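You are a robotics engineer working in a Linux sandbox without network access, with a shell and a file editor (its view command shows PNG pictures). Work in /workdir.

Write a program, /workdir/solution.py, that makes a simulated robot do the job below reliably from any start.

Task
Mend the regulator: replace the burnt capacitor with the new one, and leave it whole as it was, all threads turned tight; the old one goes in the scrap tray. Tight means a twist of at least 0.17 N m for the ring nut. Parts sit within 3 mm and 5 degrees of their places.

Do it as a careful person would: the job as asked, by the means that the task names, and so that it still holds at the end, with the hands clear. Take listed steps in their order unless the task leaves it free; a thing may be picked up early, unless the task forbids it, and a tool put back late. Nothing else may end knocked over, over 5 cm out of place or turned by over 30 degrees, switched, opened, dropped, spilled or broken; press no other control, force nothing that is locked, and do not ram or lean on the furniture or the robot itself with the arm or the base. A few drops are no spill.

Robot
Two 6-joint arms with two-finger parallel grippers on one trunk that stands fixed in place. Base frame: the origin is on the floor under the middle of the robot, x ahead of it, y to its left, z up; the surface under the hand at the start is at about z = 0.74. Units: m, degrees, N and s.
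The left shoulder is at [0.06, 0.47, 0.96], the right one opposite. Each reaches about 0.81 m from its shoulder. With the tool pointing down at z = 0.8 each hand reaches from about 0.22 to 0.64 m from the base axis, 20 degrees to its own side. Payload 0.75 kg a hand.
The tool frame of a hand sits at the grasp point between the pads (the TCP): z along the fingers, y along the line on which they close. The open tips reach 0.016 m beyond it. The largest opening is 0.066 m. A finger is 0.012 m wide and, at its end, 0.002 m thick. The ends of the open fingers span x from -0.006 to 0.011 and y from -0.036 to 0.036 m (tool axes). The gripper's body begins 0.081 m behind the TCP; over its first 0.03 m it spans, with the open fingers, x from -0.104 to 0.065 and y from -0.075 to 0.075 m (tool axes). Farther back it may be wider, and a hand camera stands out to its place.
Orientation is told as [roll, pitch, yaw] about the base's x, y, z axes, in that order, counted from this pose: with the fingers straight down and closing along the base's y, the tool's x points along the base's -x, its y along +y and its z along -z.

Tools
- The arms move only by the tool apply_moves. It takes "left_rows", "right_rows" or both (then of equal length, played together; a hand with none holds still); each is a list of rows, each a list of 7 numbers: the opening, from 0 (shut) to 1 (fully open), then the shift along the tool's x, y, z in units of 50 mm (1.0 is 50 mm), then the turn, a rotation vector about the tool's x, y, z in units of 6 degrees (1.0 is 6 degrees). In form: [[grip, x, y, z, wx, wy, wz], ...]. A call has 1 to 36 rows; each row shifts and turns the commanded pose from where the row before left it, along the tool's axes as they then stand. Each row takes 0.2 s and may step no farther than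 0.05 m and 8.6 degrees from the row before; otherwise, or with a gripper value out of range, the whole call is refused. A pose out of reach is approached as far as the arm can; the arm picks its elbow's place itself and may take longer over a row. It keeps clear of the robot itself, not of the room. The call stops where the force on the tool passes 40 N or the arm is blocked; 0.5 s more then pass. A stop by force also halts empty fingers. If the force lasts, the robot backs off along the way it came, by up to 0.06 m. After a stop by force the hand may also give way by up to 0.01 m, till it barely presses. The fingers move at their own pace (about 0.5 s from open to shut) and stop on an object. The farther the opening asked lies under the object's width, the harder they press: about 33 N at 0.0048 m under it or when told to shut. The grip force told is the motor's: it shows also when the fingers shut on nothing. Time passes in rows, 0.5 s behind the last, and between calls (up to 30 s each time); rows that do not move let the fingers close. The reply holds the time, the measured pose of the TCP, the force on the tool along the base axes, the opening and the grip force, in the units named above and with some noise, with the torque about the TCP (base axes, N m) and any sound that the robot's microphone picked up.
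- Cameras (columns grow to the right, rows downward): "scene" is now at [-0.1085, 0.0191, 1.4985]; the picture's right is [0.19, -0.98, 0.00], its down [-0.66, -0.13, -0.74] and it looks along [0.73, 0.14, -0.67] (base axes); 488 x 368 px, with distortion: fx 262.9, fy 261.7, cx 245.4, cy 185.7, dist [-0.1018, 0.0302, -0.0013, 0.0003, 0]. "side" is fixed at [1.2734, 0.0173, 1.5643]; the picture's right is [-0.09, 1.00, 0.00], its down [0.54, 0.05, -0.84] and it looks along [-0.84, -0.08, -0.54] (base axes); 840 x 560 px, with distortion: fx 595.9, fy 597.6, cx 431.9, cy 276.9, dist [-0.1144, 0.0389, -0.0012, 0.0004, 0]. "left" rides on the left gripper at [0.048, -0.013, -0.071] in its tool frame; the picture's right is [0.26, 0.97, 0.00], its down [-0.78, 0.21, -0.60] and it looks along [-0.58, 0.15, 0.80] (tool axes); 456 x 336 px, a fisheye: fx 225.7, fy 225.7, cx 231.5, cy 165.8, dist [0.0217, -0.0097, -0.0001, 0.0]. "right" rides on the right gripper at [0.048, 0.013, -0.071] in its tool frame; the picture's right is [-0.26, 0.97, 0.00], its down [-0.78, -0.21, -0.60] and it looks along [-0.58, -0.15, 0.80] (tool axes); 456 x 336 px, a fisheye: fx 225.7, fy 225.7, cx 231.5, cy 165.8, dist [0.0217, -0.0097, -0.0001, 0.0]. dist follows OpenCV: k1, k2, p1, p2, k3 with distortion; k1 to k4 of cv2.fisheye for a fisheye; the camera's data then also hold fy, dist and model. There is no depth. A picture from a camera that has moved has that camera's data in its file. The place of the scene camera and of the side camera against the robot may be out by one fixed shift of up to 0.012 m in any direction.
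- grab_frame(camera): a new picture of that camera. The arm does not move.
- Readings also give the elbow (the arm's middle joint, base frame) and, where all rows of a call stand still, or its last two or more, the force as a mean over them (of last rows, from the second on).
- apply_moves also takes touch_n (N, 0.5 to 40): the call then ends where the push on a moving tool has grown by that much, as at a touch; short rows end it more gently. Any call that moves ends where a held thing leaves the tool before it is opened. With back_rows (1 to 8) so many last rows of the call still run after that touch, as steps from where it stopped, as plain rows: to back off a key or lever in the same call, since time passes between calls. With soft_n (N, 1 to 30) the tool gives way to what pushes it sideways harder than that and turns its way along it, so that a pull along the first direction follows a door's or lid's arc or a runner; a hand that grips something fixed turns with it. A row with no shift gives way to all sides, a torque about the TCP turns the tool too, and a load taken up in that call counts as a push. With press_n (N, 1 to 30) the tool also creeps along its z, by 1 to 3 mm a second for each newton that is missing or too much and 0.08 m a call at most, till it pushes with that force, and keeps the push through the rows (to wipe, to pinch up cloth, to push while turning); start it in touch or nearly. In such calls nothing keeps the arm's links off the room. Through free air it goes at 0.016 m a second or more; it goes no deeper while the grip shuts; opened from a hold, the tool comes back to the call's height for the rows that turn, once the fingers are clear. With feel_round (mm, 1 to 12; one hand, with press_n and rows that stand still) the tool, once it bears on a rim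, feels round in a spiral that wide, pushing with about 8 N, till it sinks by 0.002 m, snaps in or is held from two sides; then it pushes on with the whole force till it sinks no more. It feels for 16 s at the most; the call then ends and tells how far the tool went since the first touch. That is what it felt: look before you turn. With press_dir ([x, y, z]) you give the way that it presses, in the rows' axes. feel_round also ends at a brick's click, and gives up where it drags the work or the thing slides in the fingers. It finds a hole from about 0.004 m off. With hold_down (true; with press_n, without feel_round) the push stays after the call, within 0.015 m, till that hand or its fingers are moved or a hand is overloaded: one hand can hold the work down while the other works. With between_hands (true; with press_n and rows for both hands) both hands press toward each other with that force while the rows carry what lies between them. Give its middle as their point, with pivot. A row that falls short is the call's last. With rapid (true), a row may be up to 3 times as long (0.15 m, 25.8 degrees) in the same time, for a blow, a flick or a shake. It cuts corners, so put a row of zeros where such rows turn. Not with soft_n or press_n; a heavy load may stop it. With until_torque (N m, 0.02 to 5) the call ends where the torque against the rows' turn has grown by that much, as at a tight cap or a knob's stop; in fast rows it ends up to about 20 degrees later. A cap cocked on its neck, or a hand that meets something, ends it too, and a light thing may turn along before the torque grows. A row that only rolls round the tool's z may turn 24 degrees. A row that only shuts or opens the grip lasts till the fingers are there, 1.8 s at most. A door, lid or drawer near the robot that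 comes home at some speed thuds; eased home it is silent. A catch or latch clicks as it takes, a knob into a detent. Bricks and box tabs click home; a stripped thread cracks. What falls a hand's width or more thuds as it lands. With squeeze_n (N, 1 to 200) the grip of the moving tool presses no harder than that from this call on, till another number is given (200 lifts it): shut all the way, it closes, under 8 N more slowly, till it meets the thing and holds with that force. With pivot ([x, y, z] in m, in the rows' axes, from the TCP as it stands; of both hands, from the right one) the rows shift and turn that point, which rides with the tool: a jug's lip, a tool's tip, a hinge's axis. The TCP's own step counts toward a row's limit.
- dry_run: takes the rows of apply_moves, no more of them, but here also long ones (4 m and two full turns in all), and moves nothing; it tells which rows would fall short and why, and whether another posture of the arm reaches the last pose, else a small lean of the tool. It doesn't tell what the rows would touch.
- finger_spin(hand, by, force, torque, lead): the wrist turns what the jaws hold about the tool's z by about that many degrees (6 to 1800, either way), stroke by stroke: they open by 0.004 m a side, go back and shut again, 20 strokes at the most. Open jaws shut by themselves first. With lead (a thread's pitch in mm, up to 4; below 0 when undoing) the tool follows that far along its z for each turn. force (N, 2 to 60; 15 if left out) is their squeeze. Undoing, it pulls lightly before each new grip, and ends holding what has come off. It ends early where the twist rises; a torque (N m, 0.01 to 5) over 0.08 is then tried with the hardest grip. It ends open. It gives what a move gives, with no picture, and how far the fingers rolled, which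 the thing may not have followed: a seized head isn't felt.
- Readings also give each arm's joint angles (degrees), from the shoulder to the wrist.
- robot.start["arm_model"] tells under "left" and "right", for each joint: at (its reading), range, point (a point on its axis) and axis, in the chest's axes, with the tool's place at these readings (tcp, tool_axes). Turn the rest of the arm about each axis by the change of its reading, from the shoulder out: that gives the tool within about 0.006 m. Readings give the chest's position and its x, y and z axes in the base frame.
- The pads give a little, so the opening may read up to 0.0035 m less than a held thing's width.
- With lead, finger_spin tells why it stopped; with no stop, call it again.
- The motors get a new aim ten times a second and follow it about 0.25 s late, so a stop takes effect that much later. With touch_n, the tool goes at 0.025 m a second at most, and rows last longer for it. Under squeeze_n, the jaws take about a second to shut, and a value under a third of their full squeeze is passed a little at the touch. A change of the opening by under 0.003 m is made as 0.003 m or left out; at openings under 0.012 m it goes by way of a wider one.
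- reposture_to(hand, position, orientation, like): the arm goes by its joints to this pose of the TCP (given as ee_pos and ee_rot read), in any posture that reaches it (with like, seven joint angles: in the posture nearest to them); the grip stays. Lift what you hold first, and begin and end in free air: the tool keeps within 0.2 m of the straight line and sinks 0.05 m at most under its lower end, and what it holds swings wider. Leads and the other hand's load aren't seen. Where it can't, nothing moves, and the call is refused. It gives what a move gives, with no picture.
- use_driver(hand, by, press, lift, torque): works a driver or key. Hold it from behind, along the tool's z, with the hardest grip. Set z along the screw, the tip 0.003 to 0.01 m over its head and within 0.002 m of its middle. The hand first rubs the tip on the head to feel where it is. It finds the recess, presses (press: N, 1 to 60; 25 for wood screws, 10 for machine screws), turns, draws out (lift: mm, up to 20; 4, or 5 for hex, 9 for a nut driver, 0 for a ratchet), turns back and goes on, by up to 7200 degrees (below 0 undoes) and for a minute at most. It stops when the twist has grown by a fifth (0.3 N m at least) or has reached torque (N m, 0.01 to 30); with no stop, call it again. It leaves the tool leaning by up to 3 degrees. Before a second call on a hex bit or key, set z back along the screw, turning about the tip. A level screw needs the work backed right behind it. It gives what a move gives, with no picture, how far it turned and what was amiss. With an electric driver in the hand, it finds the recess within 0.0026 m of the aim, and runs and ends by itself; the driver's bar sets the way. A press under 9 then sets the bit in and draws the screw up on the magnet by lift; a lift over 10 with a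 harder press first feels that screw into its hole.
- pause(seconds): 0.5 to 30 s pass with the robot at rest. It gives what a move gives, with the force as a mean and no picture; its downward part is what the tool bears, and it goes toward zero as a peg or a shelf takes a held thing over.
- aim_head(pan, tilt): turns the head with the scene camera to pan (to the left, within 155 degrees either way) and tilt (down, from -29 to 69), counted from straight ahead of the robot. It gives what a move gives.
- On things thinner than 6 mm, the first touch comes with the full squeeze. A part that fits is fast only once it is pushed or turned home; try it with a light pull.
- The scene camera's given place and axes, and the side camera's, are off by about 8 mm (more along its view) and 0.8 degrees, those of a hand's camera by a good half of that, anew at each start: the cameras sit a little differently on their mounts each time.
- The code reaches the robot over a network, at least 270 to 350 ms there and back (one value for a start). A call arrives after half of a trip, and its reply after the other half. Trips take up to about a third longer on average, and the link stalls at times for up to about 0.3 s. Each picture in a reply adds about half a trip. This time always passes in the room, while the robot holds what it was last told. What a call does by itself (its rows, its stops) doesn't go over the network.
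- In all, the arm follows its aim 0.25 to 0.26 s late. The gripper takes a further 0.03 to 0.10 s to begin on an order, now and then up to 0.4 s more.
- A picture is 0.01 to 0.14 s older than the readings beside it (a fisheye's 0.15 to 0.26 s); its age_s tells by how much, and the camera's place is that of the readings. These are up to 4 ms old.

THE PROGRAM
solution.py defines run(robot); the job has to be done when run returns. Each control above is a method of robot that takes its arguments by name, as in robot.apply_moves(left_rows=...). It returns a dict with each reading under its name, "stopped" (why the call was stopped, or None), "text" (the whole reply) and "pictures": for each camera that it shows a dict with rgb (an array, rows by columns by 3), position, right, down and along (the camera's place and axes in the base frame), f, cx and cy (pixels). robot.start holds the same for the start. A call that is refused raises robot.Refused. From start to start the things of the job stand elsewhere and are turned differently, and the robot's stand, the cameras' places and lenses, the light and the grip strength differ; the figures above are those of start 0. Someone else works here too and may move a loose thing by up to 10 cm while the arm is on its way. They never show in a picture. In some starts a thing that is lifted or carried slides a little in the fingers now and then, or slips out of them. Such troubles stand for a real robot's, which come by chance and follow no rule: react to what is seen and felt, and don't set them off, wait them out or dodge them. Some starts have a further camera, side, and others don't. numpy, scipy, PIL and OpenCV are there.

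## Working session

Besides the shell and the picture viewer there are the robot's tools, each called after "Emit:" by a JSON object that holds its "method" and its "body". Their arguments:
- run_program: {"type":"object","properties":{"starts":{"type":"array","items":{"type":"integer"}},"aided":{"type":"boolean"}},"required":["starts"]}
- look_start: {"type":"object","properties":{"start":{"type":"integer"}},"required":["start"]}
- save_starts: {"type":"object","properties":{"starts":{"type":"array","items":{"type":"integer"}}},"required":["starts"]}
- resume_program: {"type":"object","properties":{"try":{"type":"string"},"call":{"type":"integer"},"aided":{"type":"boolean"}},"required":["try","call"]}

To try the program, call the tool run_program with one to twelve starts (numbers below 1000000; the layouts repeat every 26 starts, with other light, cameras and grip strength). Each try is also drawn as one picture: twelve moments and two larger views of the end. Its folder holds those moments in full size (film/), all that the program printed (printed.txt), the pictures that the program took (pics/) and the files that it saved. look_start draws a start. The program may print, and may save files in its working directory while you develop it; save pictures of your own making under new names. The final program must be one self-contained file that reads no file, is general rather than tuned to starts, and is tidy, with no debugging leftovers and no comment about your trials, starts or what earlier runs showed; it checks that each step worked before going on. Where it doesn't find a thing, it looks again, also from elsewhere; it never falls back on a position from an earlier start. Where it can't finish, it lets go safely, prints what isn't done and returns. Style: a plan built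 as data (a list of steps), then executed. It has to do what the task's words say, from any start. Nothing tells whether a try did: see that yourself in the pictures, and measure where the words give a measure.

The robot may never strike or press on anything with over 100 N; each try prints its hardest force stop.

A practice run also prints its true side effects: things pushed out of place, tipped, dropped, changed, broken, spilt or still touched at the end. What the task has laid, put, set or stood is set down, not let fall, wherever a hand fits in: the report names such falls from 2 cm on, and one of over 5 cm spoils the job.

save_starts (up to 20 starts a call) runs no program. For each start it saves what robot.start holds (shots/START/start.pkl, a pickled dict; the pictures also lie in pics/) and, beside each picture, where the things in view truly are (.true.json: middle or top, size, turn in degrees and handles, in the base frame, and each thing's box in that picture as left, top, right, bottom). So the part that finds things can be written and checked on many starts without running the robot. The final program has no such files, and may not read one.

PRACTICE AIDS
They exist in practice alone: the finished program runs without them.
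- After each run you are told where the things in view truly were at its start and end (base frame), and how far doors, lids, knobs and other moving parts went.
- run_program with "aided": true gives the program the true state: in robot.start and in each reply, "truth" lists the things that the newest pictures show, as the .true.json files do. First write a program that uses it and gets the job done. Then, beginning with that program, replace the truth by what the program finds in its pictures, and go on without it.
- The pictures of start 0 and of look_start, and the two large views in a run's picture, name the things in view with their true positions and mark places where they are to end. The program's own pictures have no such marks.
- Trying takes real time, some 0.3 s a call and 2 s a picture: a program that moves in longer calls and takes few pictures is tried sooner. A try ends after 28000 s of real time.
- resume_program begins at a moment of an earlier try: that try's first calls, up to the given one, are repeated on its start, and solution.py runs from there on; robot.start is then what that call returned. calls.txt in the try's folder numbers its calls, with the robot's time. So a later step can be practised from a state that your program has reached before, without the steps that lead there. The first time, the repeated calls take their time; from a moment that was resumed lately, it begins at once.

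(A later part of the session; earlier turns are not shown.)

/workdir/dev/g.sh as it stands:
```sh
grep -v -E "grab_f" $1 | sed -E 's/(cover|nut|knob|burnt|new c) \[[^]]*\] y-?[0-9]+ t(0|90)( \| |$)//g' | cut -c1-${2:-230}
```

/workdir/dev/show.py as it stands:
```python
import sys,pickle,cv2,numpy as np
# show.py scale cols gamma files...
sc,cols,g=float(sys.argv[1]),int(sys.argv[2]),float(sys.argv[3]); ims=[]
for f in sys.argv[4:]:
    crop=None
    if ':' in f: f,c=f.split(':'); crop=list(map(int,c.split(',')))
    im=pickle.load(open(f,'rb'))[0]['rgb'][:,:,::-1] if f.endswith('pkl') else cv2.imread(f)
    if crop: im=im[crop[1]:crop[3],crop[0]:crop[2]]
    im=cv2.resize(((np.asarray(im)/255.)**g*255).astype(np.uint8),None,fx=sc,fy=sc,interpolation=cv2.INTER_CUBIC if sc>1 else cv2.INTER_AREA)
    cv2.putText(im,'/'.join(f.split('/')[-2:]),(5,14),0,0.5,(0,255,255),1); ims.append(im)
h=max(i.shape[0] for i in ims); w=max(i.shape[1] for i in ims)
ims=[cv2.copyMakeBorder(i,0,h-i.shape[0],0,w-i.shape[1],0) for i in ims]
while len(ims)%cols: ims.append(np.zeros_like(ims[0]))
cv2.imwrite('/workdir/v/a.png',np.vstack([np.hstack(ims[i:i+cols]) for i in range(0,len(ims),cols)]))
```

View /workdir/runs/028_start1/film.png

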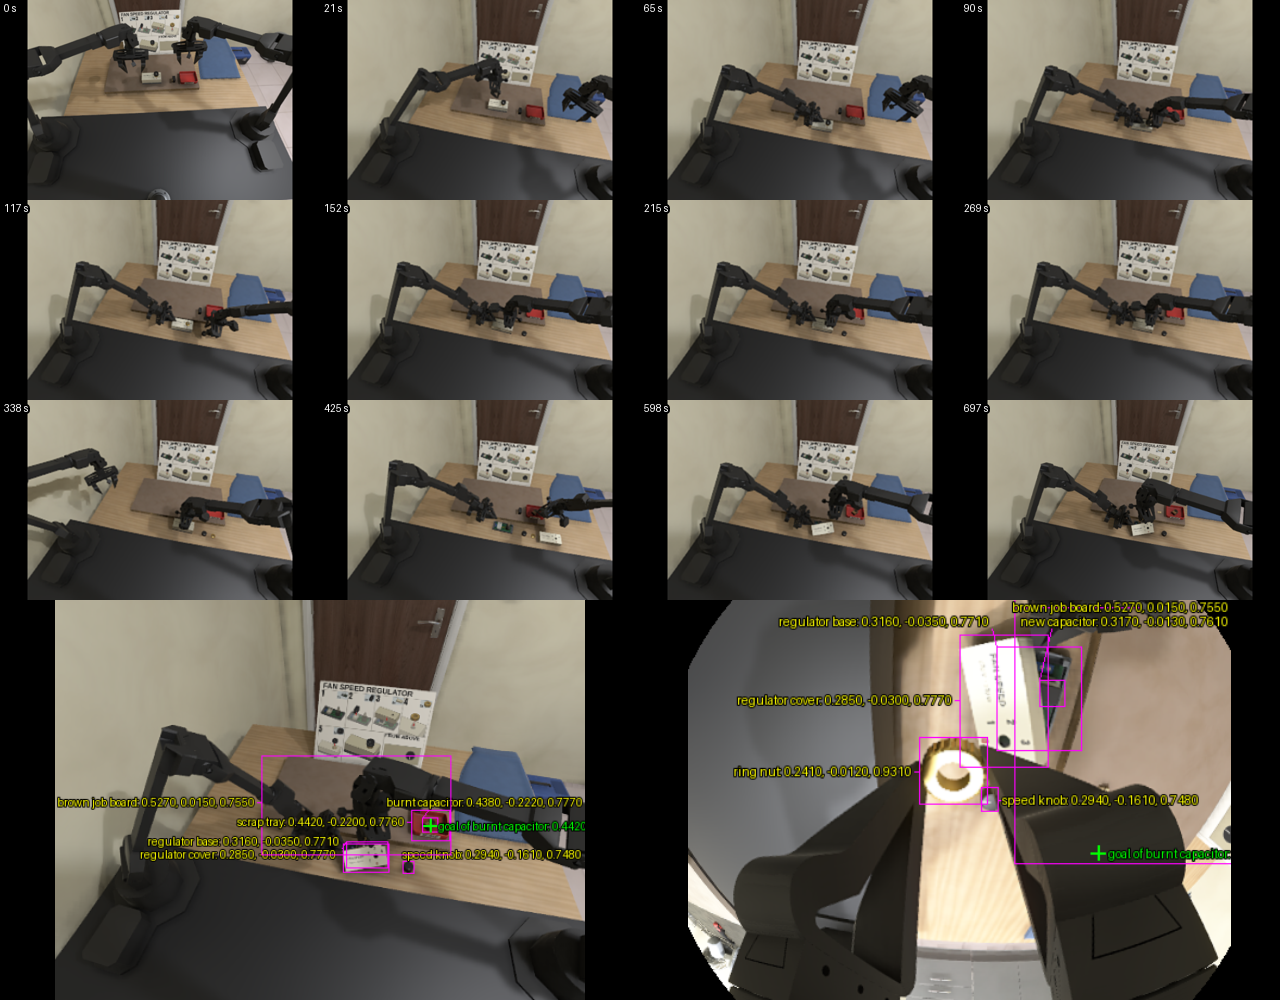

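```bash
cd /workdir; python dev/show.py 0.7 2 1 runs/028_start1/l_241.jpg runs/028_start1/l_254.jpg runs/028_start1/l_256.jpg runs/028_start1/l_243.jpg; grep -E "look|=====" runs/028_start1/dbg.txt | cut -c1-230 | head -50
```

```text
===== survey []
===== bring []
     look left regulator True {'board': 0.58, 'regul': 0.93} off [-0.8  7.2 -2.   0.1  0.3  0.7] rel [-13.1   2.9  -2.   -0.3   0.1   0.4] err [-1.2  5.   0.7]
     look left regulator True {'board': 0.73, 'regul': 0.9} off [-0.7  7.8 -2.3  0.2  0.3  0.8] rel [-0.3  0.1 -0.6 -0.1  0.   0.1] err [-1.2  4.9  0.6]
===== remove ['knob']
     look left regulator True {'board': 0.64, 'tray': 0.71, 'regul': 0.74} off [ 0.8 16.3 -2.9  0.7  0.1  1.3] rel [ 8.   0.9  3.3  0.2 -1.2 -0.7] err [-2.1 14.5  1.2]
     look right regulator True {'board': 0.54, 'tray': 0.47, 'regul': 0.8} off [-0.  13.7 -3.5 -2.1 -1.7  2.2] rel [-15.   -0.4  -3.5   1.7  -2.2   2. ] err [-1.8 13.2  1.4]
     look right regulator True {'board': 0.55, 'regul': 0.77} off [-1.5 13.5 -3.5 -2.4 -1.7  2.5] rel [ 1.3 -0.5  1.1  0.4 -0.4 -0.1] err [-1.8 13.4  1.2]
     look right regulator True {'board': 0.47, 'regul': 0.52} off [-1.5 13.6 -4.  -2.4 -1.6  2.5] rel [-0.4  0.4 -0.5 -0.1  0.   0.2] err [-2.  13.3  1.1]
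===== remove ['nut']
     look right regulator True {'board': 0.53, 'regul': 0.74, 'knob': 0.68} off [ 0.4 13.7 -3.  -2.3 -2.5  2. ] rel [-2.  -1.  -0.6 -0.3  0.4  0.9] err [-1.9 13.9  0.8]
     look right regulator True {'board': 0.56, 'regul': 0.75, 'knob': 0.7} off [ 0.2 13.9 -2.6 -2.2 -2.3  2.2] rel [ 0.5  0.3  1.3 -0.1  0.   0. ] err [-2.1 14.3  0.7]
     look right regulator True {'board': 0.66, 'regul': 0.7, 'new c': 0.49} off [ 0.6 15.  -2.6 -1.7 -2.1  2.4] rel [-1.4  3.4  0.6 -0.2  0.4  1.6] err [-1.1 14.7  1.2]
     look right regulator True {'board': 0.71, 'regul': 0.71, 'new c': 0.53} off [ 0.6 15.4 -2.3 -1.9 -2.   2.2] rel [-1.1 -0.7  0.  -0.1 -0.3 -0.4] err [-1.6 14.8  0.4]
     look right regulator True {'board': 0.71, 'regul': 0.73, 'new c': 0.52} off [ 0.5 15.9 -2.6 -1.8 -1.8  2.3] rel [-1.6 -0.1 -0.2 -0.1  0.1  0.1] err [-1.8 15.7  0.3]
     look right regulator True {'board': 0.6, 'regul': 0.71, 'new c': 0.49} off [ 0.4 16.2 -2.4 -1.8 -2.   2.3] rel [-1.  -0.6  0.   0.1  0.1 -0.1] err [-1.5 16.   0.5]
     look right regulator True {'board': 0.68, 'regul': 0.7, 'new c': 0.51} off [ 0.6 16.9 -2.1 -1.8 -1.8  2.2] rel [-1.5  1.4  0.3 -0.2 -0.1  0.8] err [-1.3 16.2  0.6]
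     look right regulator True {'board': 0.39, 'tray': 0.67, 'regul': 0.64, 'knob': 0.69, 'new c': 0.47} off [ 1.3 16.3 -2.1 -2.2 -2.   2.1] rel [-0.4  0.9 -0.8  0.2 -0.3  0.4] err [-0.7 16.4  0.2]
===== remove ['cover']
     look right regulator True {'board': 0.58, 'regul': 0.65, 'nut': 0.31, 'knob': 0.67} off [ 1.2 15.5 -3.1 -2.4 -2.2  1.7] rel [-2.2  1.6 -0.9 -0.  -0.2 -0. ] err [-0.7 14.9  0.2]
     look right regulator True {'board': 0.67, 'regul': 0.59, 'nut': 0.4, 'knob': 0.7} off [ 0.9 14.2 -3.1 -2.2 -2.   2. ] rel [ 1.2  0.1  1.4 -0.1  0.1 -0.1] err [-0.8 14.3  0.1]
     look right regulator False {'board': 0.73} off [ 0.3 13.8 -1.9 -2.2 -2.2  1.8] rel [ 0.2 -0.7  0.   0.1  0.1  0.1] err [-0.8 13.3  0.1]
===== remove ['burnt capacitor']
     look left regulator True {'board': 0.76, 'regul': 0.46, 'knob': 0.77} off [ 1.3 14.2 -1.3  0.8  0.   1.4] rel [ 1.3  3.8  0.2  0.   0.1 -0.3] err [-1.6 12.7  0.4]
     look right regulator True {'board': 0.79, 'regul': 0.57, 'nut': 0.78} off [-4.3 24.  -5.  -0.5 -0.9  3.3] rel [11.6  3.3 -2.7  0.7  0.2 -1.8] err [-1.4 25.1  1.1]
     look right regulator True {'board': 0.79, 'regul': 0.56} off [-5.9 24.9 -5.  -0.9 -1.2  3.4] rel [-1.3  0.6  1.5  0.5 -0.6 -0.2] err [-1.4 24.7  1.1]
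     look right tray True {'tray': 0.85, 'regul': 0.61, 'cover': 0.66} off [ 8.3 27.2 -3.6 -1.1  0.2  4.6] rel [  7.9 -13.5  -5.4  -1.   -0.3   0.2] err [10.4 25.9  2.1]
===== refit ['new capacitor']
     look right new capacitor True {'tray': 0.63, 'new c': 0.61} off [-1.4 19.6 -8.3 -2.  -0.3  4.7] rel [ 0.7 -3.6  3.6  0.4  1.3  1. ] err [ 2.4 18.8  0.4]
     look right new capacitor True {'board': 0.31, 'tray': 0.67, 'regul': 0.6, 'new c': 0.56} off [-2.4 23.4 -7.2 -1.6 -0.1  3.3] rel [-0.1 -0.1  2.1 -0.1 -0.1 -1.6] err [ 2.7 21.4  0.4]
     look right regulator True {'board': 0.58, 'regul': 0.4, 'knob': 0.6} off [-5.7 21.1 -2.  -1.5 -1.1  3.6] rel [ 3.3  6.5  2.9  0.6 -0.8  0.9] err [-1.8 19.   0.5]
     look right regulator True {'board': 0.64, 'regul': 0.6, 'knob': 0.46} off [-6.3 19.7 -5.2 -1.1 -1.2  3.6] rel [ 3.9  1.3 -3.1  0.6 -0.3 -1.2] err [-0.8 19.2  1.3]
     look right regulator True {'board': 0.6, 'regul': 0.61, 'knob': 0.59} off [-5.9 18.8 -6.2 -1.3 -1.1  3.5] rel [-0.2 -1.3 -1.1 -0.4  0.2 -0.2] err [-1.2 18.3  1.7]
===== refit ['cover']
     look left regulator True {'board': 0.68, 'regul': 0.49} off [ 0.5 18.1  0.9  1.   0.4  2.4] rel [-6.2  1.1  2.2 -0.4  0.1  0.8] err [-1.1 16.4  1.8]
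     look right cover True {'cover': 0.8} off [18.4  9.4 -1.3 -2.5 -2.   2.5] rel [-8.6 -4.8 -2.9 -0.5  0.6  2.8] err [17.9 10.3 -0.1]
     look right cover True {'cover': 0.86} off [18.4 10.2 -0.6 -1.9 -1.4  3. ] rel [ 0.9  1.   3.2 -0.3  0.1 -0.1] err [17.4 10.7  0. ]
     look left regulator True {'board': 0.58, 'regul': 0.43} off [ 0.9 18.   0.6  1.3  0.3  2.1] rel [ 0.2 -0.1 -0.3  0.1  0.2 -0.3] err [-0.7 16.5  1.8]
     look left regulator True {'board': 0.55, 'regul': 0.47, 'cover': 0.31} off [ 0.7 17.3  1.   1.2  0.2  2. ] rel [-0.3  0.3  0.3  0.  -0.1 -0.5] err [-0.7 15.5  2.1]
     look right regulator False {} off [13.6 15.5 -2.6 -1.6 -3.1  1.5] rel [0. 0. 0. 0. 0. 0.] err [-0.7 15.5  2.1]
===== refit ['nut']
     look left regulator True {'board': 0.44, 'regul': 0.41} off [ 2.  14.1 -0.5  1.   0.5  1.8] rel [ 5.9  1.  -0.9 -0.5  0.  -0.2] err [-3.7 17.3  2.1]
     look right nut True {'nut': 0.75} off [22.1 20.5  1.2 -2.  -2.6  2.5] rel [ -6.1 -18.1   0.5   0.5  -0.4  -0.3] err [21.7 20.3 32. ]
     look right nut True {'nut': 0.73} off [22.7 20.   0.8 -2.2 -2.4  2.5] rel [-1.8 -0.2  0.2 -0.  -0.1 -0. ] err [21.7 19.4 32. ]
     look right nut True {'nut': 0.72} off [22.5 20.1 -0.7 -2.  -2.2  2.9] rel [ 1.6  0.8  1.4  0.  -0.  -0. ] err [21.5 20.  32. ]
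     look right regulator False {} off [15.6 16.2  1.  -2.2 -3.7  1.2] rel [0. 0. 0. 0. 0. 0.] err [-5.7 19.3  2.1]
     look right regulator False {} off [15.6 14.7  2.7 -2.3 -3.9  0.6] rel [0. 0. 0. 0. 0. 0.] err [-5.7 19.3  2.1]
     look right regulator False {} off [12.4 13.6  2.6 -1.9 -4.3 -0.2] rel [0. 0. 0. 0. 0. 0.] err [-5.7 19.3  2.1]
     look right regulator True {'regul': 0.41} off [17.6 17.4  6.3 -2.1 -3.8  0.8] rel [-14.8 -15.   -1.   -0.1   0.1 -18. ] err [-15.1  21.5  20.1]
     look right regulator False {} off [15.2 15.9 -0.2 -2.2 -3.5  1.3] rel [0. 0. 0. 0. 0. 0.] err [-15.1  21.5  20.1]
```

View /workdir/v/a.png

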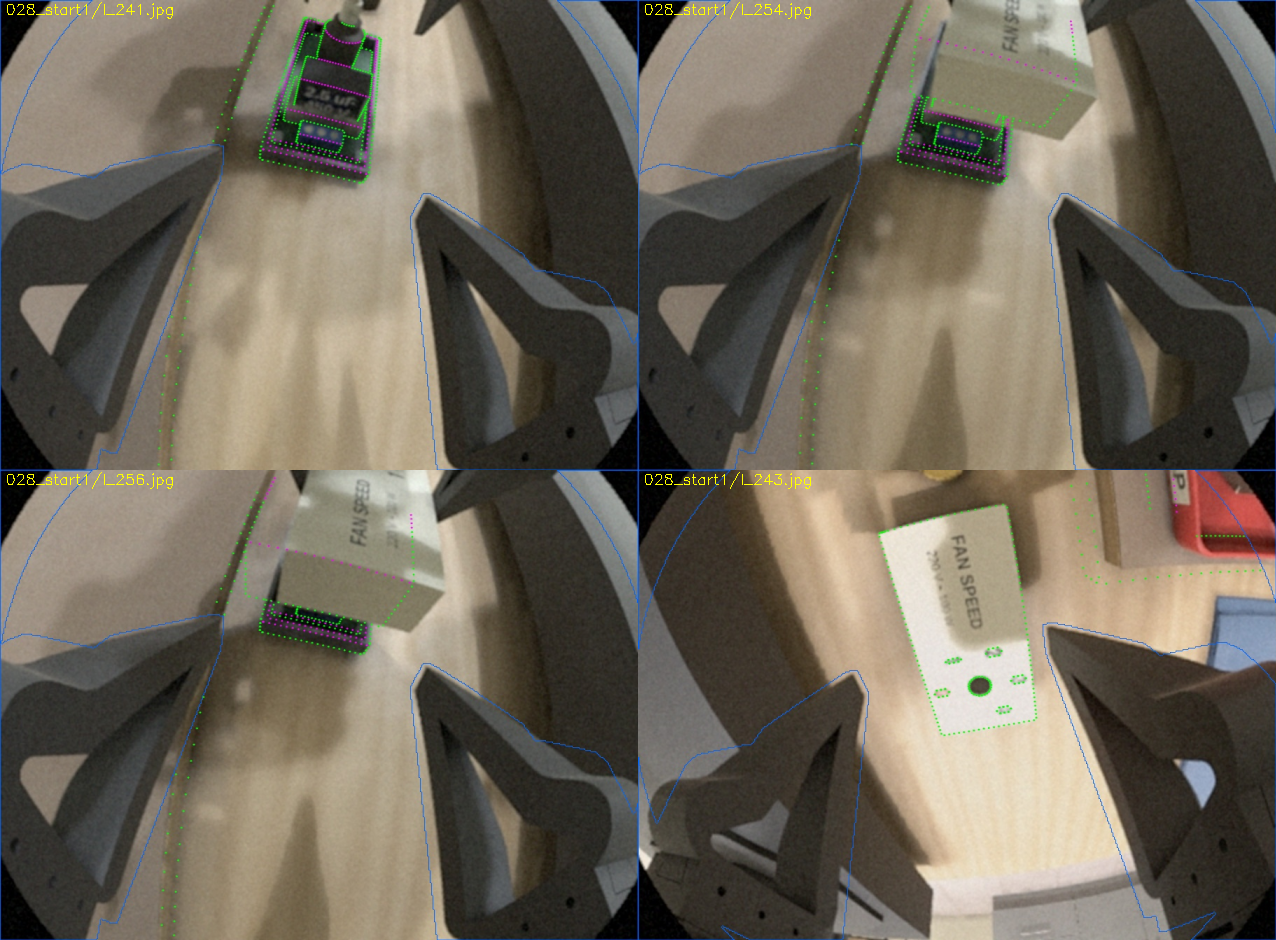

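```bash
cd /workdir; sh dev/g.sh runs/028_start2/dbg.txt 210 | awk '/===== refit \[.new/{p=1} p' | head -40; grep -c . runs/028_start2/dbg.txt; grep "T:" runs/028_start2/dbg.txt | grep -o "new c[^|]*" | uniq -c;  grep "T:" runs/028_start6/dbg.txt | grep -o "new c[^|]*" | uniq -c | head; ls runs/028_start2/l_2*
```

```text
===== refit ['new capacitor']
#208 apply_ t=405.5 L7 [315.   32.8 795.1][ 0.2 46.9 89.7] F[ 6.8 -7.3 -8.5] T[-21  18  -7] w0.0 g25   
#209 apply_ t=407.6 R6 [470.5 -93.8 856.6][   0.3   35.9 -129.5] F[ 0.3 -0.3 -7.9] T[ 21 -25 -10] w48.8 g0   
#210 apply_ t=413.0 R22 [ 299.9 -320.3  982.8][  0.9   0.3 -45.4] F[9.2 4.5 2.2] T[ 6 12 -3] w65.8 g0   
#211 apply_ t=416.7 L12 [483.4  32.3 862.1][ 0.6 34.8 91.9] F[-14.2   9.1   1. ] T[-20 -15  16] w66.0 g0   
     T: regul [318 -27 740] y-90 t0
     search new capacitor [474.8  21.2 766. ][  0.   0. -91.] 0.57
     look left new capacitor True {'board': 0.53, 'tray': 0.82, 'regul': 0.52, 'nut': 0.83, 'knob': 0.83, 'new c': 0.56} off [-0.3 -1.1  3.  -0.8  0.  -1.1] rel [ 2.8  9.5  2.9  0.1 -0.3  2.1] err [-2.5 -3.9 -1
#213 apply_ t=420.8 L5 [473.   33.6 821. ][ 0.3 34.9 88.8] F[ 1.3 -0.4  4.5] T[ 16  15 -21] w66.0 g0   
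     T: regul [318 -27 740] y-90 t0
     search new capacitor [470.1 111.9 766. ][   0.     0.  -104.7] 0.52
     look left new capacitor True {'board': 0.67, 'tray': 0.77, 'regul': 0.5, 'nut': 0.85, 'knob': 0.82, 'new c': 0.44} off [-0.3 -1.2  2.5 -0.7 -0.2 -1. ] rel [84.7 24.4 -0.5  0.2  0.2 14.5] err [ -1.7  -7.7 1
#215 apply_ t=427.1 L9 [474.2 120.2 867.9][ 0.1 35.3 74.5] F[15.5 -8.2 -5.9] T[-7 -9 15] w66.0 g0   
     T: regul [318 -27 740] y-90 t0
     search new capacitor [474.3 118.6 766. ][   0.    0. -126.] 0.23
     look left new capacitor False {'board': 0.59, 'tray': 0.87, 'regul': 0.54} off [ 0.4 -1.9  2.3 -1.1  0.1 -1. ] rel [ 0.2  0.7 -0.7 -0.4 -0.1 -0. ] err [ -1.7  -7.7 176.3]
#217 apply_ t=431.0 L5 [472.2 122.2 905.2][ 0.6 35.  74.7] F[ 2.8 -1.5 -7.7] T[-19 -17  19] w66.0 g0   
     T: regul [318 -27 740] y-90 t0
     search new capacitor [474.6 122.9 766. ][   0.     0.  -103.9] 0.38
     look left new capacitor True {'board': 0.6, 'tray': 0.84, 'regul': 0.48, 'new c': 0.34} off [-0.  -1.9  2.7 -1.1  0.1 -1.1] rel [-0.3 -1.1  0.3  0.1 -0.  -0.4] err [ -0.8  -8.3 176.7]
#219 apply_ t=435.1 L5 [473.4 122.  864. ][ 0.7 34.6 74.9] F[ 1.5 -0.8  4.1] T[ 18  15 -21] w66.0 g0   
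     T: regul [318 -27 740] y-90 t0
     search new capacitor [469.9 115.3 766. ][   0.     0.  -104.9] 0.39
     look left new capacitor True {'board': 0.61, 'tray': 0.86, 'regul': 0.51, 'new c': 0.39} off [ 0.4 -2.   2.1 -1.1  0.2 -1. ] rel [ 6.   3.3 -0.5 -0.1 -0.  -0.4] err [ -2.1  -1.6 177.1]
#221 apply_ t=439.4 L5 [471.7 125.9 822. ][-0.1 34.8 74.7] F[ 1.4 -0.7  4.1] T[ 15  17 -20] w66.0 g0   
     T: regul [318 -27 740] y-90 t0
     search new capacitor [473.7 114.4 766. ][   0.    0. -105.] 0.35
     look left new capacitor True {'board': 0.61, 'regul': 0.51, 'new c': 0.36} off [ 0.3 -2.9  1.6 -0.8  0.  -0.9] rel [ 0.8  0.6 -0.3  0.1  0.3 -0.2] err [ -3.   -1.4 177.3]
#223 apply_ t=445.0 L6 [472.8 127.4 798.5][ 0.  35.2 75.4] F[ 2.1 -1.3  3.3] T[  4  19 -17] w54.1 g0   
#224 apply_ t=446.2 L1 [473.2 127.6 797.6][-0.  35.1 75.7] F[-4.5  2.4  4.2] T[  9 -31   6] w0.0 g26   
#225 apply_ t=447.2 L1 [472.8 127.4 797.7][-0.1 35.2 75.5] F[ 2.2 -0.7 -0.6] T[-2 19 -5] w0.0 g26   
#226 apply_ t=448.7 L1 [473.2 127.7 797.1][-0.2 35.2 75.6] F[ 5.3 -2.7 -1.7] T[  7   4 -12] w13.9 g0   
#227 apply_ t=450.9 L7 [472.8 127.1 826. ][ 0.2 35.4 75.5] F[ 1.7 -1.6 -7.5] T[-11 -20  18] w13.9 g0   
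Traceback (most recent call last):
  File "solution.py", line 1307, in run
    try: play(j,PLAN)
         ~~~~^^^^^^^^
  File "solution.py", line 1304, in play
    note('=====',name,args); getattr(job,name)(*args); DEV.pop('pic',None); checkpoint(job,name+''.join(a[:4] for a in args))
                             ~~~~~~~~~~~~~~~~~^^^^^^^
330
     24 new c [477  25 766] y-90 t0 
      5 new c [472 117 764] y78 t90 
     25 new c [527  75 766] y-90 t0 
      1 new c seat[-8 -8 52] y1 t0 
      1 new c seat[-3  1 21] y1 t1 
     14 new c seat[ 0 -1 -1] y0 t0 
      2 new c seat[ 0  0 -1] y0 t0 
      2 new c seat[ 0 -1 -1] y0 t0 
      5 new c seat[ 0  0 -1] y0 t0 
      1 new c seat[-1  0 -1] y0 t0 
      1 new c seat[ 0  0 -1] y0 t0 
      1 new c seat[ 0 -1 -1] y0 t0 
runs/028_start2/l_202.jpg
runs/028_start2/l_212.jpg
runs/028_start2/l_214.jpg
runs/028_start2/l_216.jpg
runs/028_start2/l_218.jpg
runs/028_start2/l_220.jpg
runs/028_start2/l_222.jpg
```

```bash
cd /workdir; sh dev/g.sh runs/028_start6/dbg.txt 190 | awk '/===== refit \[.nut/{p=1} p' | tail -n 125 | head -108
```

```text
#443 apply_ t=815.2 R4 [309.8 -53.1 800.1][-0.1 -0.2 83.4] F[-4.9 -9.9  0.4] T[15 -1 -4] w37.4 g0   
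#444 apply_ t=816.5 R1 [309.9 -52.9 800.4][-0.2 -0.2 83.3] F[ -5.7 -11.7  -0.4] T[ 38 -10  -4] w23.4 g33   
#445 apply_ t=817.8 R9 [308.1 -51.2 800.3][-0.1 -0.3 64.9] F[2.  3.2 0.2] T[-14   9  -4] w23.4 g33 until_torque=0.08 STOP stopped in row 3 (right hand): the torque grew by the amount asked; 
#446 apply_ t=818.8 R1 [308.1 -51.3 800.3][-0.1 -0.3 65. ] F[0.9 0.7 0.2] T[ 7 -4 -3] w23.4 g33   
#447 apply_ t=820.0 R1 [307.3 -50.9 800.3][-0.1 -0.3 65.2] F[ 1.9  4.  -0.3] T[-11  11  -6] w37.4 g0   
#448 apply_ t=821.2 R1 [307.  -51.1 800.3][-0.1 -0.2 83.2] F[-0.6 -2.1 -0.9] T[  7 -12   0] w37.4 g0   
     T: cover seat[0 1 0] y0 t0 | new c seat[ 0  0 -1] y0 t0 | nut seat[0 0 0] y102 t0 | regul [311 -38 740] y-110 t0
     look right regulator True {'board': 0.63, 'tray': 0.64, 'regul': 0.37} off [ 8.6  8.1  0.8 -1.9  0.8  0.8] rel [2.  1.6 0.3 0.1 0.1 1.3] err [-2.3 13.8 16.7]
#450 apply_ t=823.8 R4 [306.2 -52.3 800.7][ 0.  -0.  82.3] F[ -6.7 -12.1   1.7] T[ 34 -16   3] w37.4 g0   
#451 apply_ t=825.0 R1 [306.4 -52.2 800.6][ 0.2 -0.1 82.3] F[-5.1 -6.8  3.8] T[ -8 -11   8] w23.8 g34   
#452 apply_ t=826.1 R1 [306.7 -51.6 800.4][ 0.1 -0.1 76.7] F[-4.3 -7.9  3.2] T[-22  14  12] w23.8 g33   
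#453 apply_ t=827.1 R1 [307.5 -51.9 800.5][ 0.1 -0.  71.1] F[-3.8 -7.6  5.9] T[-21  14  12] w23.8 g33   
#454 apply_ t=828.3 R1 [307.7 -51.4 800.6][ 0.1 -0.1 65.1] F[-1.4 -2.3  4.6] T[-29  21  14] w23.8 g33   
#455 apply_ t=829.4 R1 [308.2 -50.9 800.5][ 0.1 -0.3 58.8] F[-1.5 -5.6  3.2] T[22  5 10] w23.8 g33   
#456 apply_ t=830.4 R1 [308.5 -51.2 800.5][-0.  -0.2 52.7] F[-2.8 -3.8  2.7] T[23 15  7] w23.8 g33   
#457 apply_ t=831.5 R1 [309.5 -50.6 800.6][ 0.  -0.5 46.5] F[1.8 3.2 5.1] T[-23  18   4] w23.8 g33   
#458 apply_ t=832.6 R1 [309.2 -51.7 800.8][ 0.1 -0.2 40.9] F[-4.9 -7.3  2.7] T[ 26 -27  15] w23.8 g33   
#459 apply_ t=833.6 R1 [309.8 -50.7 800.6][ 0.2 -0.5 34.8] F[3.7 3.7 4.1] T[-40  17   7] w23.8 g33   
#460 apply_ t=834.6 R1 [308.9 -51.5 800.6][ 0.1 -0.1 28.6] F[ -6.  -10.9   3.2] T[ 30 -26  12] w23.8 g33   
#461 apply_ t=835.6 R1 [309.8 -50.7 800.7][ 0.2 -0.3 22.7] F[2.9 4.  3.9] T[-40  17   4] w23.8 g33   
#462 apply_ t=836.7 R1 [309.6 -50.9 800.8][ 0.2 -0.3 21.8] F[-4.6 -8.  -1.5] T[26 -4 -1] w23.8 g33   
#463 apply_ t=837.9 R1 [309.6 -51.1 801. ][ 0.1 -0.3 21.8] F[-4.7 -7.3 -1.4] T[ 30 -13  -2] w36.7 g0   
#464 apply_ t=839.3 R3 [320.5 -57.3 801.4][-0.1 -0.3 77. ] F[ 1.4 -3.9 -0.4] T[ 43  33 -32] w36.7 g0   
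     T: cover seat[-1  1  0] y0 t0 | new c seat[-1  0 -1] y0 t0 | nut seat[0 0 0] y102 t0 | regul [337 -62 740] y-168 t0
     look right regulator False {} off [ 8.7  7.6  0.8 -1.9  0.8  0.8] rel [0. 0. 0. 0. 0. 0.] err [-28.3  37.8  74.7]
#466 apply_ t=841.8 R4 [302.  -49.2 800.6][-0.1 -0.4 84.8] F[ 5.8  8.7 -4.5] T[  4 -14   5] w36.7 g0   
#467 apply_ t=843.5 R4 [303.7 -50.5 801.7][-0.1  0.  82.3] F[ -6.7 -10.9   2.2] T[ 34 -10  -2] w36.7 g0   
#468 apply_ t=845.2 R4 [304.3 -50.  800.7][ 0.1 -0.4 82.5] F[0.6 4.  4.3] T[ -6 -12  11] w36.7 g0   
#469 apply_ t=846.9 R1 [304.5 -50.4 800.6][ 0.1 -0.3 82.4] F[-1.1  1.3  2.8] T[ 31 -32  10] w23.4 g33   
#470 apply_ t=850.7 R9 [308.9 -53.8 800.3][ -0.    0.1 -92. ] F[2.9 4.7 5.3] T[-21  14  18] w23.4 g33 until_torque=0.08  
#471 apply_ t=851.9 R2 [308.7 -54.3 800.4][ -0.1  -0.  -93.4] F[-0.8 -3.6 -4.3] T[ 36 -15  -4] w23.4 g33   
#472 apply_ t=853.1 R1 [309.1 -53.8 800.6][  0.    0.1 -93.4] F[ 2.7  5.9 -2. ] T[-22  19  -3] w37.4 g0   
#473 apply_ t=855.8 R9 [309.1 -53.7 801.2][ 0.  -0.2 79.7] F[ 1.3  2.2 -1.8] T[ 7  4 -6] w37.4 g0   
#474 apply_ t=857.4 R4 [308.3 -53.7 800.4][-0.1  0.  81.8] F[-4.5 -8.2  2. ] T[33 -9 -9] w37.4 g0   
#475 apply_ t=858.7 R1 [308.3 -53.7 800.2][-0.1  0.  81.8] F[-5.3 -8.5  2.5] T[ 26 -15  -6] w23.4 g33   
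#476 apply_ t=861.5 R9 [305.1 -52.1 800.3][ 0.   0.  -7.7] F[1.8 5.4 0.2] T[-39  15  -8] w23.4 g33 until_torque=0.08 STOP stopped in row 6 (right hand): the torque grew by the amount asked; 
#477 apply_ t=862.5 R1 [305.1 -52.1 800.3][ 0.   0.  -7.6] F[-1.2 -0.8 -0.5] T[ 7 -2 -7] w23.4 g33   
#478 apply_ t=863.8 R1 [305.1 -52.1 800.3][ 0.   0.  -7.3] F[-0.4  0.4 -0.8] T[-7 11 -4] w37.4 g0   
#479 apply_ t=865.6 R5 [304.9 -52.4 800.8][ 0.1  0.2 81.7] F[-4.9 -8.4 -0.3] T[ 25 -16   0] w37.4 g0   
     T: cover seat[0 1 0] y0 t0 | new c seat[ 0  0 -1] y0 t0 | nut seat[0 0 0] y99 t0 | regul [291 -36 740] y-71 t0
     look right regulator True {'board': 0.63, 'tray': 0.66, 'regul': 0.36} off [ 7.5  7.2  1.1 -1.9  0.6  0.9] rel [ 1.8 -0.1  0.3  0.1  0.   1. ] err [ 17.4  12.8 -23.2]
#481 apply_ t=868.3 R4 [305.5 -51.2 799.7][-0.1  0.1 81.4] F[-4.3 -6.6  1.9] T[11 -1  1] w37.4 g0   
#482 apply_ t=869.5 R1 [305.7 -51.2 799.7][ 0.  -0.  81.2] F[-1.8 -2.7  3.8] T[-26  -4   2] w23.4 g33   
#483 apply_ t=870.6 R1 [306.  -51.3 799.7][ 0.1 -0.  75.9] F[-1.9 -2.6  2.1] T[-32   7  13] w23.4 g33   
#484 apply_ t=871.6 R1 [304.6 -50.4 799.3][ 0.1 -0.  71. ] F[-1.  -3.2  3.6] T[-26  14  23] w23.4 g32   
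#485 apply_ t=872.7 R1 [304.6 -50.3 799.3][ 0.1 -0.  65.3] F[0.4 3.1 4.4] T[-35  23  26] w23.4 g33   
#486 apply_ t=873.7 R1 [304.5 -50.3 799.3][ 0.1  0.  59.2] F[0.4 2.3 2.9] T[-24  13  27] w23.4 g32   
#487 apply_ t=874.8 R1 [304.3 -50.2 799.2][ 0.1 -0.  53.6] F[-1.3 -1.3  4.7] T[-27   8  33] w23.4 g33   
#488 apply_ t=875.8 R1 [303.4 -49.8 799.6][ 0.  -0.  52.5] F[ 2.5  5.3 -2.7] T[-35  27  11] w23.4 g33   
#489 apply_ t=877.0 R1 [305.9 -50.6 799.6][ 0.  -0.2 51.7] F[ 3.1  6.8 -3.7] T[-21  19  -4] w37.4 g0   
#490 apply_ t=879.5 R8 [306.3 -50.5 843.2][-0.1 -0.1 51.3] F[ 0.2  0.7 -8.2] T[29 -5 -4] w37.4 g0   
     T: cover seat[0 0 0] y0 t0 | new c seat[ 0 -1 -1] y0 t0 | nut seat[-1 -1  0] y81 t0 | regul [292 -33 740] y-81 t0
     search regulator [297.  -22.2 740. ][  0.    0.  -82.3] 0.73
     look right regulator True {'board': 0.54, 'regul': 0.72} off [ 9.1  6.7  0.9 -2.   0.7  0.4] rel [  1.7   6.   -1.5  -0.1  -0.1 -12.1] err [ 6.5 10.6 -1.7]
== checkpoint 491 refitnut
===== refit ['knob']
#492 apply_ t=894.5 R31 [ 293.6 -147.   829.1][ -0.   15.  -87.2] F[1.7 0.8 4.7] T[-18  18   9] w65.5 g0   
     T: cover seat[0 1 0] y0 t0 | new c seat[ 0  0 -1] y0 t0 | nut seat[-1  0  0] y81 t0 | regul [291 -33 740] y-81 t0
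     search knob [ 237.1 -134.9  740. ][  0.   0. -31.] 0.7
     look right knob True {'knob': 0.72} off [10.6 13.4  0.7 -1.   1.6  1.6] rel [ 50.   18.8  -0.8  -0.   -0.1 -57.6] err [ 7.3 15.9 -1.5]
#494 apply_ t=900.4 R16 [ 244.  -139.3  825. ][ -0.2  14.9 -30. ] F[-1.  -2.   2.7] T[ 24 -20 -13] w65.5 g0   
     T: cover seat[0 1 0] y0 t0 | new c seat[ 0 -1 -1] y0 t0 | nut seat[-1  0  0] y81 t0 | regul [291 -33 740] y-81 t0
     look right knob True {'regul': 0.69, 'knob': 0.82} off [ 8.3 10.7 -0.6 -1.1  1.   1.6] rel [ 0.1 -1.3 -2.4  0.1 -0.7 -3.7] err [ 6.2 14.4  2. ]
#496 apply_ t=903.1 R5 [ 239.3 -139.6  780.3][ -0.1  15.3 -26.1] F[-4.4 -7.   4.9] T[-20  15  15] w65.5 g0   
     T: cover seat[0 1 0] y0 t0 | new c seat[ 0 -1 -1] y0 t0 | nut seat[-1  0  0] y82 t0 | regul [291 -33 740] y-81 t0
     look right knob True {'regul': 0.86, 'knob': 0.73} off [ 7.4 11.4 -0.1 -0.9  1.3  1.7] rel [-0.3  0.6  2.4 -0.1  0.1 -0.3] err [ 6.2 14.   2.4]
#498 apply_ t=906.0 R6 [ 241.1 -137.4  759.9][  0.4  14.9 -25.1] F[-3.3 -4.   4.1] T[-20  14  15] w47.6 g0   
#499 apply_ t=907.6 R4 [ 241.6 -138.1  757.9][  0.3  15.  -25.1] F[1.  2.3 3.4] T[-7  8  4] w47.6 g0   
#500 apply_ t=909.3 R4 [ 241.6 -140.   759.3][ -0.   14.6 -25.8] F[ 5.5  8.4 -8.6] T[ 14 -14 -10] w47.6 g0   
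#501 apply_ t=910.9 R4 [ 240.8 -140.   759.6][  0.   15.  -25.5] F[-1.  -1.   3.8] T[  1 -17  -2] w47.6 g0   
#502 apply_ t=912.5 R4 [ 239.8 -141.2  757.1][ -0.4  15.2 -25.7] F[-3.2 -5.4  3.9] T[ 2 -9  6] w47.6 g0   
#503 apply_ t=914.2 R4 [ 240.8 -138.5  758.9][  0.3  15.2 -25.3] F[ 2.6  2.7 -6.5] T[-15  14  13] w47.6 g0   
#504 apply_ t=915.9 R1 [ 241.6 -138.1  759.4][  0.4  15.1 -25.8] F[ 1.6  3.3 -1.4] T[-18  12  12] w29.0 g33   
#505 apply_ t=918.4 R8 [ 243.1 -136.4  786.7][  1.2  14.8 -25.3] F[ 0.1 -0.6 -8.9] T[ 21 -18 -13] w29.0 g33   
#506 apply_ t=922.6 R17 [304.9 -57.4 862.3][  0.3  14.8 -82.2] F[-5.  -7.5  2.7] T[-18  27   3] w29.0 g33   
     T: cover seat[0 0 0] y0 t0 | new c seat[ 0 -1 -1] y0 t0 | nut seat[-1  0  0] y82 t0 | knob seat[ 2  2 47] y-5 t0 | regul [291 -33 740] y-81 t0
     grip knob 0.79 moved [-0.8 -0.   0.3 -0.   0.7  0. ] seat [ 0.2 -0.  20.6]
     look right regulator True {'board': 0.85, 'tray': 0.59, 'regul': 0.7} off [ 8.2  8.4 -1.7 -1.8  0.9  0.7] rel [-1.4  2.4 -2.2 -0.2 -0.1 -0.2] err [ 7.6 12.6 -1.1]
#508 apply_ t=925.3 R4 [303.2 -53.9 840.1][  0.1  14.5 -82.6] F[0.8 0.9 5.2] T[-21  22  -1] w29.0 g34   
     T: cover seat[0 0 0] y0 t0 | new c seat[ 0 -1 -1] y0 t0 | nut seat[-1  0  0] y82 t0 | knob seat[-2  0 28] y-5 t0 | regul [291 -33 740] y-81 t0
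     grip knob 0.71 moved [-0.  -0.   0.1 -0.   0.   0. ] seat [ 0.2 -0.  20.7]
     look right regulator True {'board': 0.86, 'regul': 0.73} off [ 7.9  8.1 -1.8 -1.7  0.9  0.8] rel [ 0.1  0.   0.6  0.  -0.  -0. ] err [ 7.5 12.1 -1. ]
#510 apply_ t=928.7 R8 [303.8 -54.  828.5][  0.4  14.5 -82.3] F[2.3 1.5 5.1] T[-28  14   7] w29.0 g34   
#511 apply_ t=930.3 R4 [304.  -55.3 826.2][  0.7  14.5 -82.2] F[2.5 4.  2.3] T[-21  24   4] w29.0 g33   
#512 apply_ t=932.0 R4 [303.4 -56.  826.9][  0.4  14.1 -82.2] F[-2.8 -5.8 -3.6] T[ 27 -16  -9] w29.0 g33   
#513 apply_ t=934.7 R9 [301.6 -58.4 813.2][ -0.2  14.  -82.7] F[-0.8 -1.   3.7] T[23 -6 -6] w29.0 g33   
#514 apply_ t=937.4 R9 [303.2 -55.9 812.6][  0.1  14.4 -82.5] F[ 0.5 -0.1 16.8] T[-19  11  14] w29.0 g33   
#515 apply_ t=939.8 R8 [303.  -57.  812.6][  0.3  14.1 -82.5] F[-0.8  1.2 14.5] T[ 31   1 -11] w29.0 g33   
#516 apply_ t=942.7 R10 [303.  -56.3 811.3][  0.2  14.3 -82.2] F[ 3.2  3.8 21.1] T[ 17 -27  -1] w29.0 g33   ['heard: snap']
#517 apply_ t=944.3 R4 [302.7 -56.9 811.6][  0.3  14.  -82. ] F[-0.3 -0.2 -3.3] T[ 36 -10 -11] w29.0 g34   
#518 apply_ t=945.7 R1 [302.7 -57.4 811.6][  0.2  13.8 -81.9] F[ 2.3  2.6 -2.6] T[  3 -10   0] w43.0 g0   
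#519 apply_ t=948.1 R8 [303.2 -57.4 857.3][  0.3  13.8 -82. ] F[ 1.2 -0.2 -7.2] T[ 27 -16  -9] w43.0 g0   
     T: cover seat[0 0 0] y0 t0 | new c seat[ 1 -1 -1] y0 t0 | nut seat[0 0 0] y82 t0 | knob seat[0 0 0] y-5 t0 | regul [290 -34 740] y-81 t0
     look right regulator True {'board': 0.84, 'tray': 0.57, 'regul': 0.81} off [ 8.5  8.4 -1.5 -1.8  0.9  0.7] rel [-1.6  1.4 -0.3 -0.1  0.  -0. ] err [ 7.6 11.9 -1. ]
== checkpoint 520 refitknob
===== replace []
#521 apply_ t=951.1 R6 [304.  -56.3 880.6][  0.3  13.7 -82. ] F[ 1.   0.1 -8.1] T[ 28 -13  -9] w43.0 g0   
#522 apply_ t=955.2 R15 [ 297.8 -320.3  980.6][  0.7   0.5 -45.2] F[ 8.3  5.7 -0.6] T[ 24 -22  -9] w65.8 g0   
#523 apply_ t=957.4 L7 [316.9  34.3 832.4][ 2.9 48.9 96.5] F[ 7.8 -8.6 -8.8] T[-20  19 -15] w0.0 g25   
#524 apply_ t=960.9 L13 [297.9 -20.1 875.4][ 0.2  9.2 98. ] F[-7.9 16.5 -0.4] T[-35  -7   0] w66.1 g0   
     T: cover seat[0 0 0] y0 t0 | new c seat[ 1 -1 -1] y0 t0 | knob seat[0 0 0] y-5 t0 | regul [290 -34 740] y-81 t0
     look left regulator True {'board': 0.89, 'tray': 0.56, 'regul': 0.88} off [ 4.6 10.3 -1.7 -0.8  1.   6.6] rel [ 5.9  0.7  1.2  0.8 -1.3  1.5] err [ 7.4 14.1 -1. ]
#526 apply_ t=963.6 L5 [295.8 -19.  834.5][-0.   9.9 98.4] F[ 0.9 -2.9  4.9] T[33  4 -7] w66.1 g0   
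     T: cover seat[0 0 0] y0 t0 | new c seat[ 1 -1 -1] y0 t0 | knob seat[0 0 0] y-5 t0 | regul [290 -34 740] y-81 t0
     look left regulator True {'board': 0.85, 'regul': 0.84} off [ 5.  11.2 -1.7 -0.8  1.   6.2] rel [-0.3  0.7 -0.6 -0.1 -0.1  0. ] err [ 7.3 13.9 -1.6]
#528 apply_ t=966.5 L4 [296.8 -19.3 830.3][ 0.2 10.1 97.4] F[-7.2 13.4  2. ] T[22 24  7] w66.1 g0   
#529 apply_ t=969.1 L9 [298.2 -20.6 773.4][ 0.2 10.1 97.3] F[ 0.4 -2.1  3.8] T[33 10 -7] w66.1 g0   
#530 apply_ t=970.8 L4 [296.9 -18.2 770.8][-0.1  9.8 97.3] F[  9.1 -17.7  -5.9] T[24 18  3] w66.1 g0   
```

```bash
cd /workdir; sh dev/g.sh runs/028_start6/dbg.txt 200 | awk '/===== refit \[.nut/{p=1} p' | head -n 118 | grep -E "T:|look|L[0-9]|until" | sed -E 's/cover seat[^|]*\| new c seat[^|]*\|//' | cut -c1-175;  grep "T:" runs/028_start6/dbg.txt | grep -o "knob[^|]*" | uniq -c; python dev/show.py 0.7 2 1 runs/028_start2/l_212.jpg runs/028_start2/l_222.jpg runs/028_start6/l_449.jpg runs/028_start6/l_480.jpg
```

```text
#274 apply_ t=532.4 L5 [310.5  78.8 828. ][ 0.7 55.6 91.4] F[ 6.6 -7.3 -9.5] T[-28  10  -7] w65.8 g0   
#275 apply_ t=534.6 L7 [308.3  33.5 836.3][-0.3 48.  91.5] F[-7.1  8.4  2.9] T[-20  19 -16] w65.8 g0   
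     T:  regul [307 -41 740] y-87 t0
     look left regulator True {'board': 0.86, 'tray': 0.67, 'regul': 0.49} off [ 1.8 18.1 -4.1  1.1  4.   4.8] rel [-0.2  0.3  2.2  0.1 -0.4  0.1] err [ 2.9 15.6 -1.6]
#277 apply_ t=537.5 L5 [308.2  32.5 806.4][ 0.3 47.5 91.8] F[-5.3  7.7  4.2] T[ 5 -9  3] w0.0 g26   
#278 apply_ t=539.4 L5 [308.5  30.5 798.6][ 0.1 48.  91.5] F[-5.4  6.   5.8] T[ 24 -19  10] w0.0 g26   
#279 apply_ t=542.3 L10 [308.6  29.1 795.7][ 0.4 48.6 92.1] F[-0.1  0.2 18.9] T[-9 -6  4] w0.0 g26   
     T:  regul [307 -41 740] y-87 t0
     look right nut True {'nut': 0.69} off [13.7 16.6  2.3 -2.1  0.3  0.3] rel [  3.6 -11.2  -0.2   0.   -0.   -0.8] err [12.3 18.4 33. ]
     T:  regul [307 -41 740] y-87 t0
     look right nut True {'nut': 0.76} off [13.7 16.6  0.5 -2.   0.3  0.4] rel [0.4 0.4 1.3 0.1 0.1 0. ] err [12.1 18.6 33. ]
     T:  nut seat[ 2 -4 53] y-34 t0 | regul [307 -41 740] y-87 t0
     look right regulator True {'board': 0.82, 'regul': 0.59, 'knob': 0.62} off [ 4.8 11.   0.3 -2.4 -0.3 -0.4] rel [ 1.  -3.6 -2.5 -0.2 -0.1  0.5] err [ 4.4 15.3 -2.2]
     T:  nut seat[ 0  1 31] y-35 t1 | regul [307 -41 740] y-87 t0
     look right regulator True {'board': 0.84, 'regul': 0.66, 'knob': 0.78} off [ 4.7 10.8  0.3 -2.4 -0.2 -0.4] rel [ 0.6  0.1  0.9  0.  -0.1 -0.1] err [ 4.3 15.4 -2.2]
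     T:  nut seat[ 2  0 28] y140 t2 | regul [307 -41 740] y-87 t0
     look right regulator True {'board': 0.48, 'tray': 0.75, 'regul': 0.65} off [ 5.  10.6 -0.5 -1.9  0.1  0.1] rel [-0.7 -0.  -0.8 -0.3  0.5 -0.2] err [ 4.2 14.4 -1.6]
#302 apply_ t=585.8 R9 [311.3 -57.1 807.2][ -0.7  -1.3 -88. ] F[-4.6 -8.1  4.2] T[37 -1  1] w23.4 g33 until_torque=0.08  
     T:  nut seat[0 0 8] y-34 t0 | regul [307 -41 740] y-87 t0
     look right regulator True {'board': 0.66, 'tray': 0.69, 'regul': 0.67} off [ 5.5 10.1  0.2 -2.1  0.4  0.4] rel [-0.1  0.5  1.3 -0.4 -0.2  0. ] err [ 4.2 14.1 -1.3]
#309 apply_ t=598.1 R9 [311.2 -56.7 807.1][ -0.1  -0.1 -87.1] F[ 5.6  9.9 -1. ] T[-14 -10   9] w23.4 g34 until_torque=0.08  
#315 apply_ t=609.3 R9 [313.3 -57.3 807.8][ -0.2  -0.2 -87.7] F[-2.5 -5.5  2.9] T[-29  24   2] w23.4 g33 until_torque=0.08  
#322 apply_ t=622.7 R9 [311.6 -55.7 806. ][ -0.1   0.2 -87.5] F[2.7 3.4 1.5] T[-23  -3   4] w23.4 g33 until_torque=0.08  
     T:  nut seat[0 0 6] y162 t0 | regul [306 -40 740] y-87 t0
     look right regulator True {'board': 0.65, 'tray': 0.67, 'regul': 0.7} off [ 6.  10.2  0.1 -2.1  0.5  0.3] rel [ 0.9  0.7  0.1 -0.1 -0.   0.3] err [ 5.1 13.7 -1.8]
#329 apply_ t=634.8 R9 [312.9 -56.2 805.3][ -0.2  -0.2 -87.9] F[-4.  -6.9  1. ] T[-2  8  0] w23.4 g33 until_torque=0.08  
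#335 apply_ t=647.0 R9 [310.2 -55.8 803.9][ -0.    0.1 -88. ] F[ 1.8  4.5 -3.7] T[ 31 -26  -2] w23.8 g33 until_torque=0.08  
#343 apply_ t=662.0 R9 [311.1 -56.1 803.3][ -0.3  -0.5 -88.4] F[-5.1 -7.5  3.2] T[5 9 5] w23.8 g33 until_torque=0.08  
     T:  nut seat[0 0 4] y-2 t0 | regul [306 -40 740] y-88 t0
     look right regulator True {'board': 0.66, 'tray': 0.67, 'regul': 0.69} off [ 6.1 10.1  0.  -2.1  0.4  0.5] rel [-0.2  0.6  0.   0.1  0.1  0.6] err [ 4.9 13.6 -1.1]
#350 apply_ t=675.1 R9 [310.3 -56.1 802.6][ -0.1  -0.  -88.1] F[-1.  -0.8 -3. ] T[ 35 -29  -2] w23.8 g32 until_torque=0.08  
#356 apply_ t=686.2 R9 [311.2 -56.2 802.4][ -0.1  -0.1 -88.5] F[-4.2 -6.1 -0.7] T[21  1 -5] w23.4 g33 until_torque=0.08  
#362 apply_ t=697.7 R9 [311.5 -56.5 801.2][ -0.1  -0.2 -88.5] F[-1.5 -3.7  0. ] T[18  7  2] w23.4 g33 until_torque=0.08  
     T:  nut seat[0 0 2] y-164 t0 | regul [307 -40 740] y-88 t0
     look right regulator True {'board': 0.68, 'tray': 0.68, 'regul': 0.67} off [ 5.8 10.1 -0.2 -2.1  0.4  0.6] rel [ 0.2 -0.8 -0.1 -0.1 -0.   0.1] err [ 4.2 13.7 -1.1]
#369 apply_ t=710.4 R9 [311.2 -56.1 801.3][ -0.3  -0.5 -88. ] F[ -7.  -11.7   0.6] T[ 36 -26  -2] w23.4 g33 until_torque=0.08  
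      3 knob seat[0 0 0] y0 t0 
      3 knob seat[0 1 0] y0 t0 
      1 knob seat[-3  3 33] y0 t1 
     41 knob [ 294 -156  740] y-88 t0 
      8 knob [ 229 -151  740] y-28 t0 
      1 knob seat[ 2  2 47] y-5 t0 
      1 knob seat[-2  0 28] y-5 t0 
      3 knob seat[0 0 0] y-5 t0 
      1 knob seat[0 0 1] y-5 t1 
      1 knob seat[0 0 0] y-5 t0 
```

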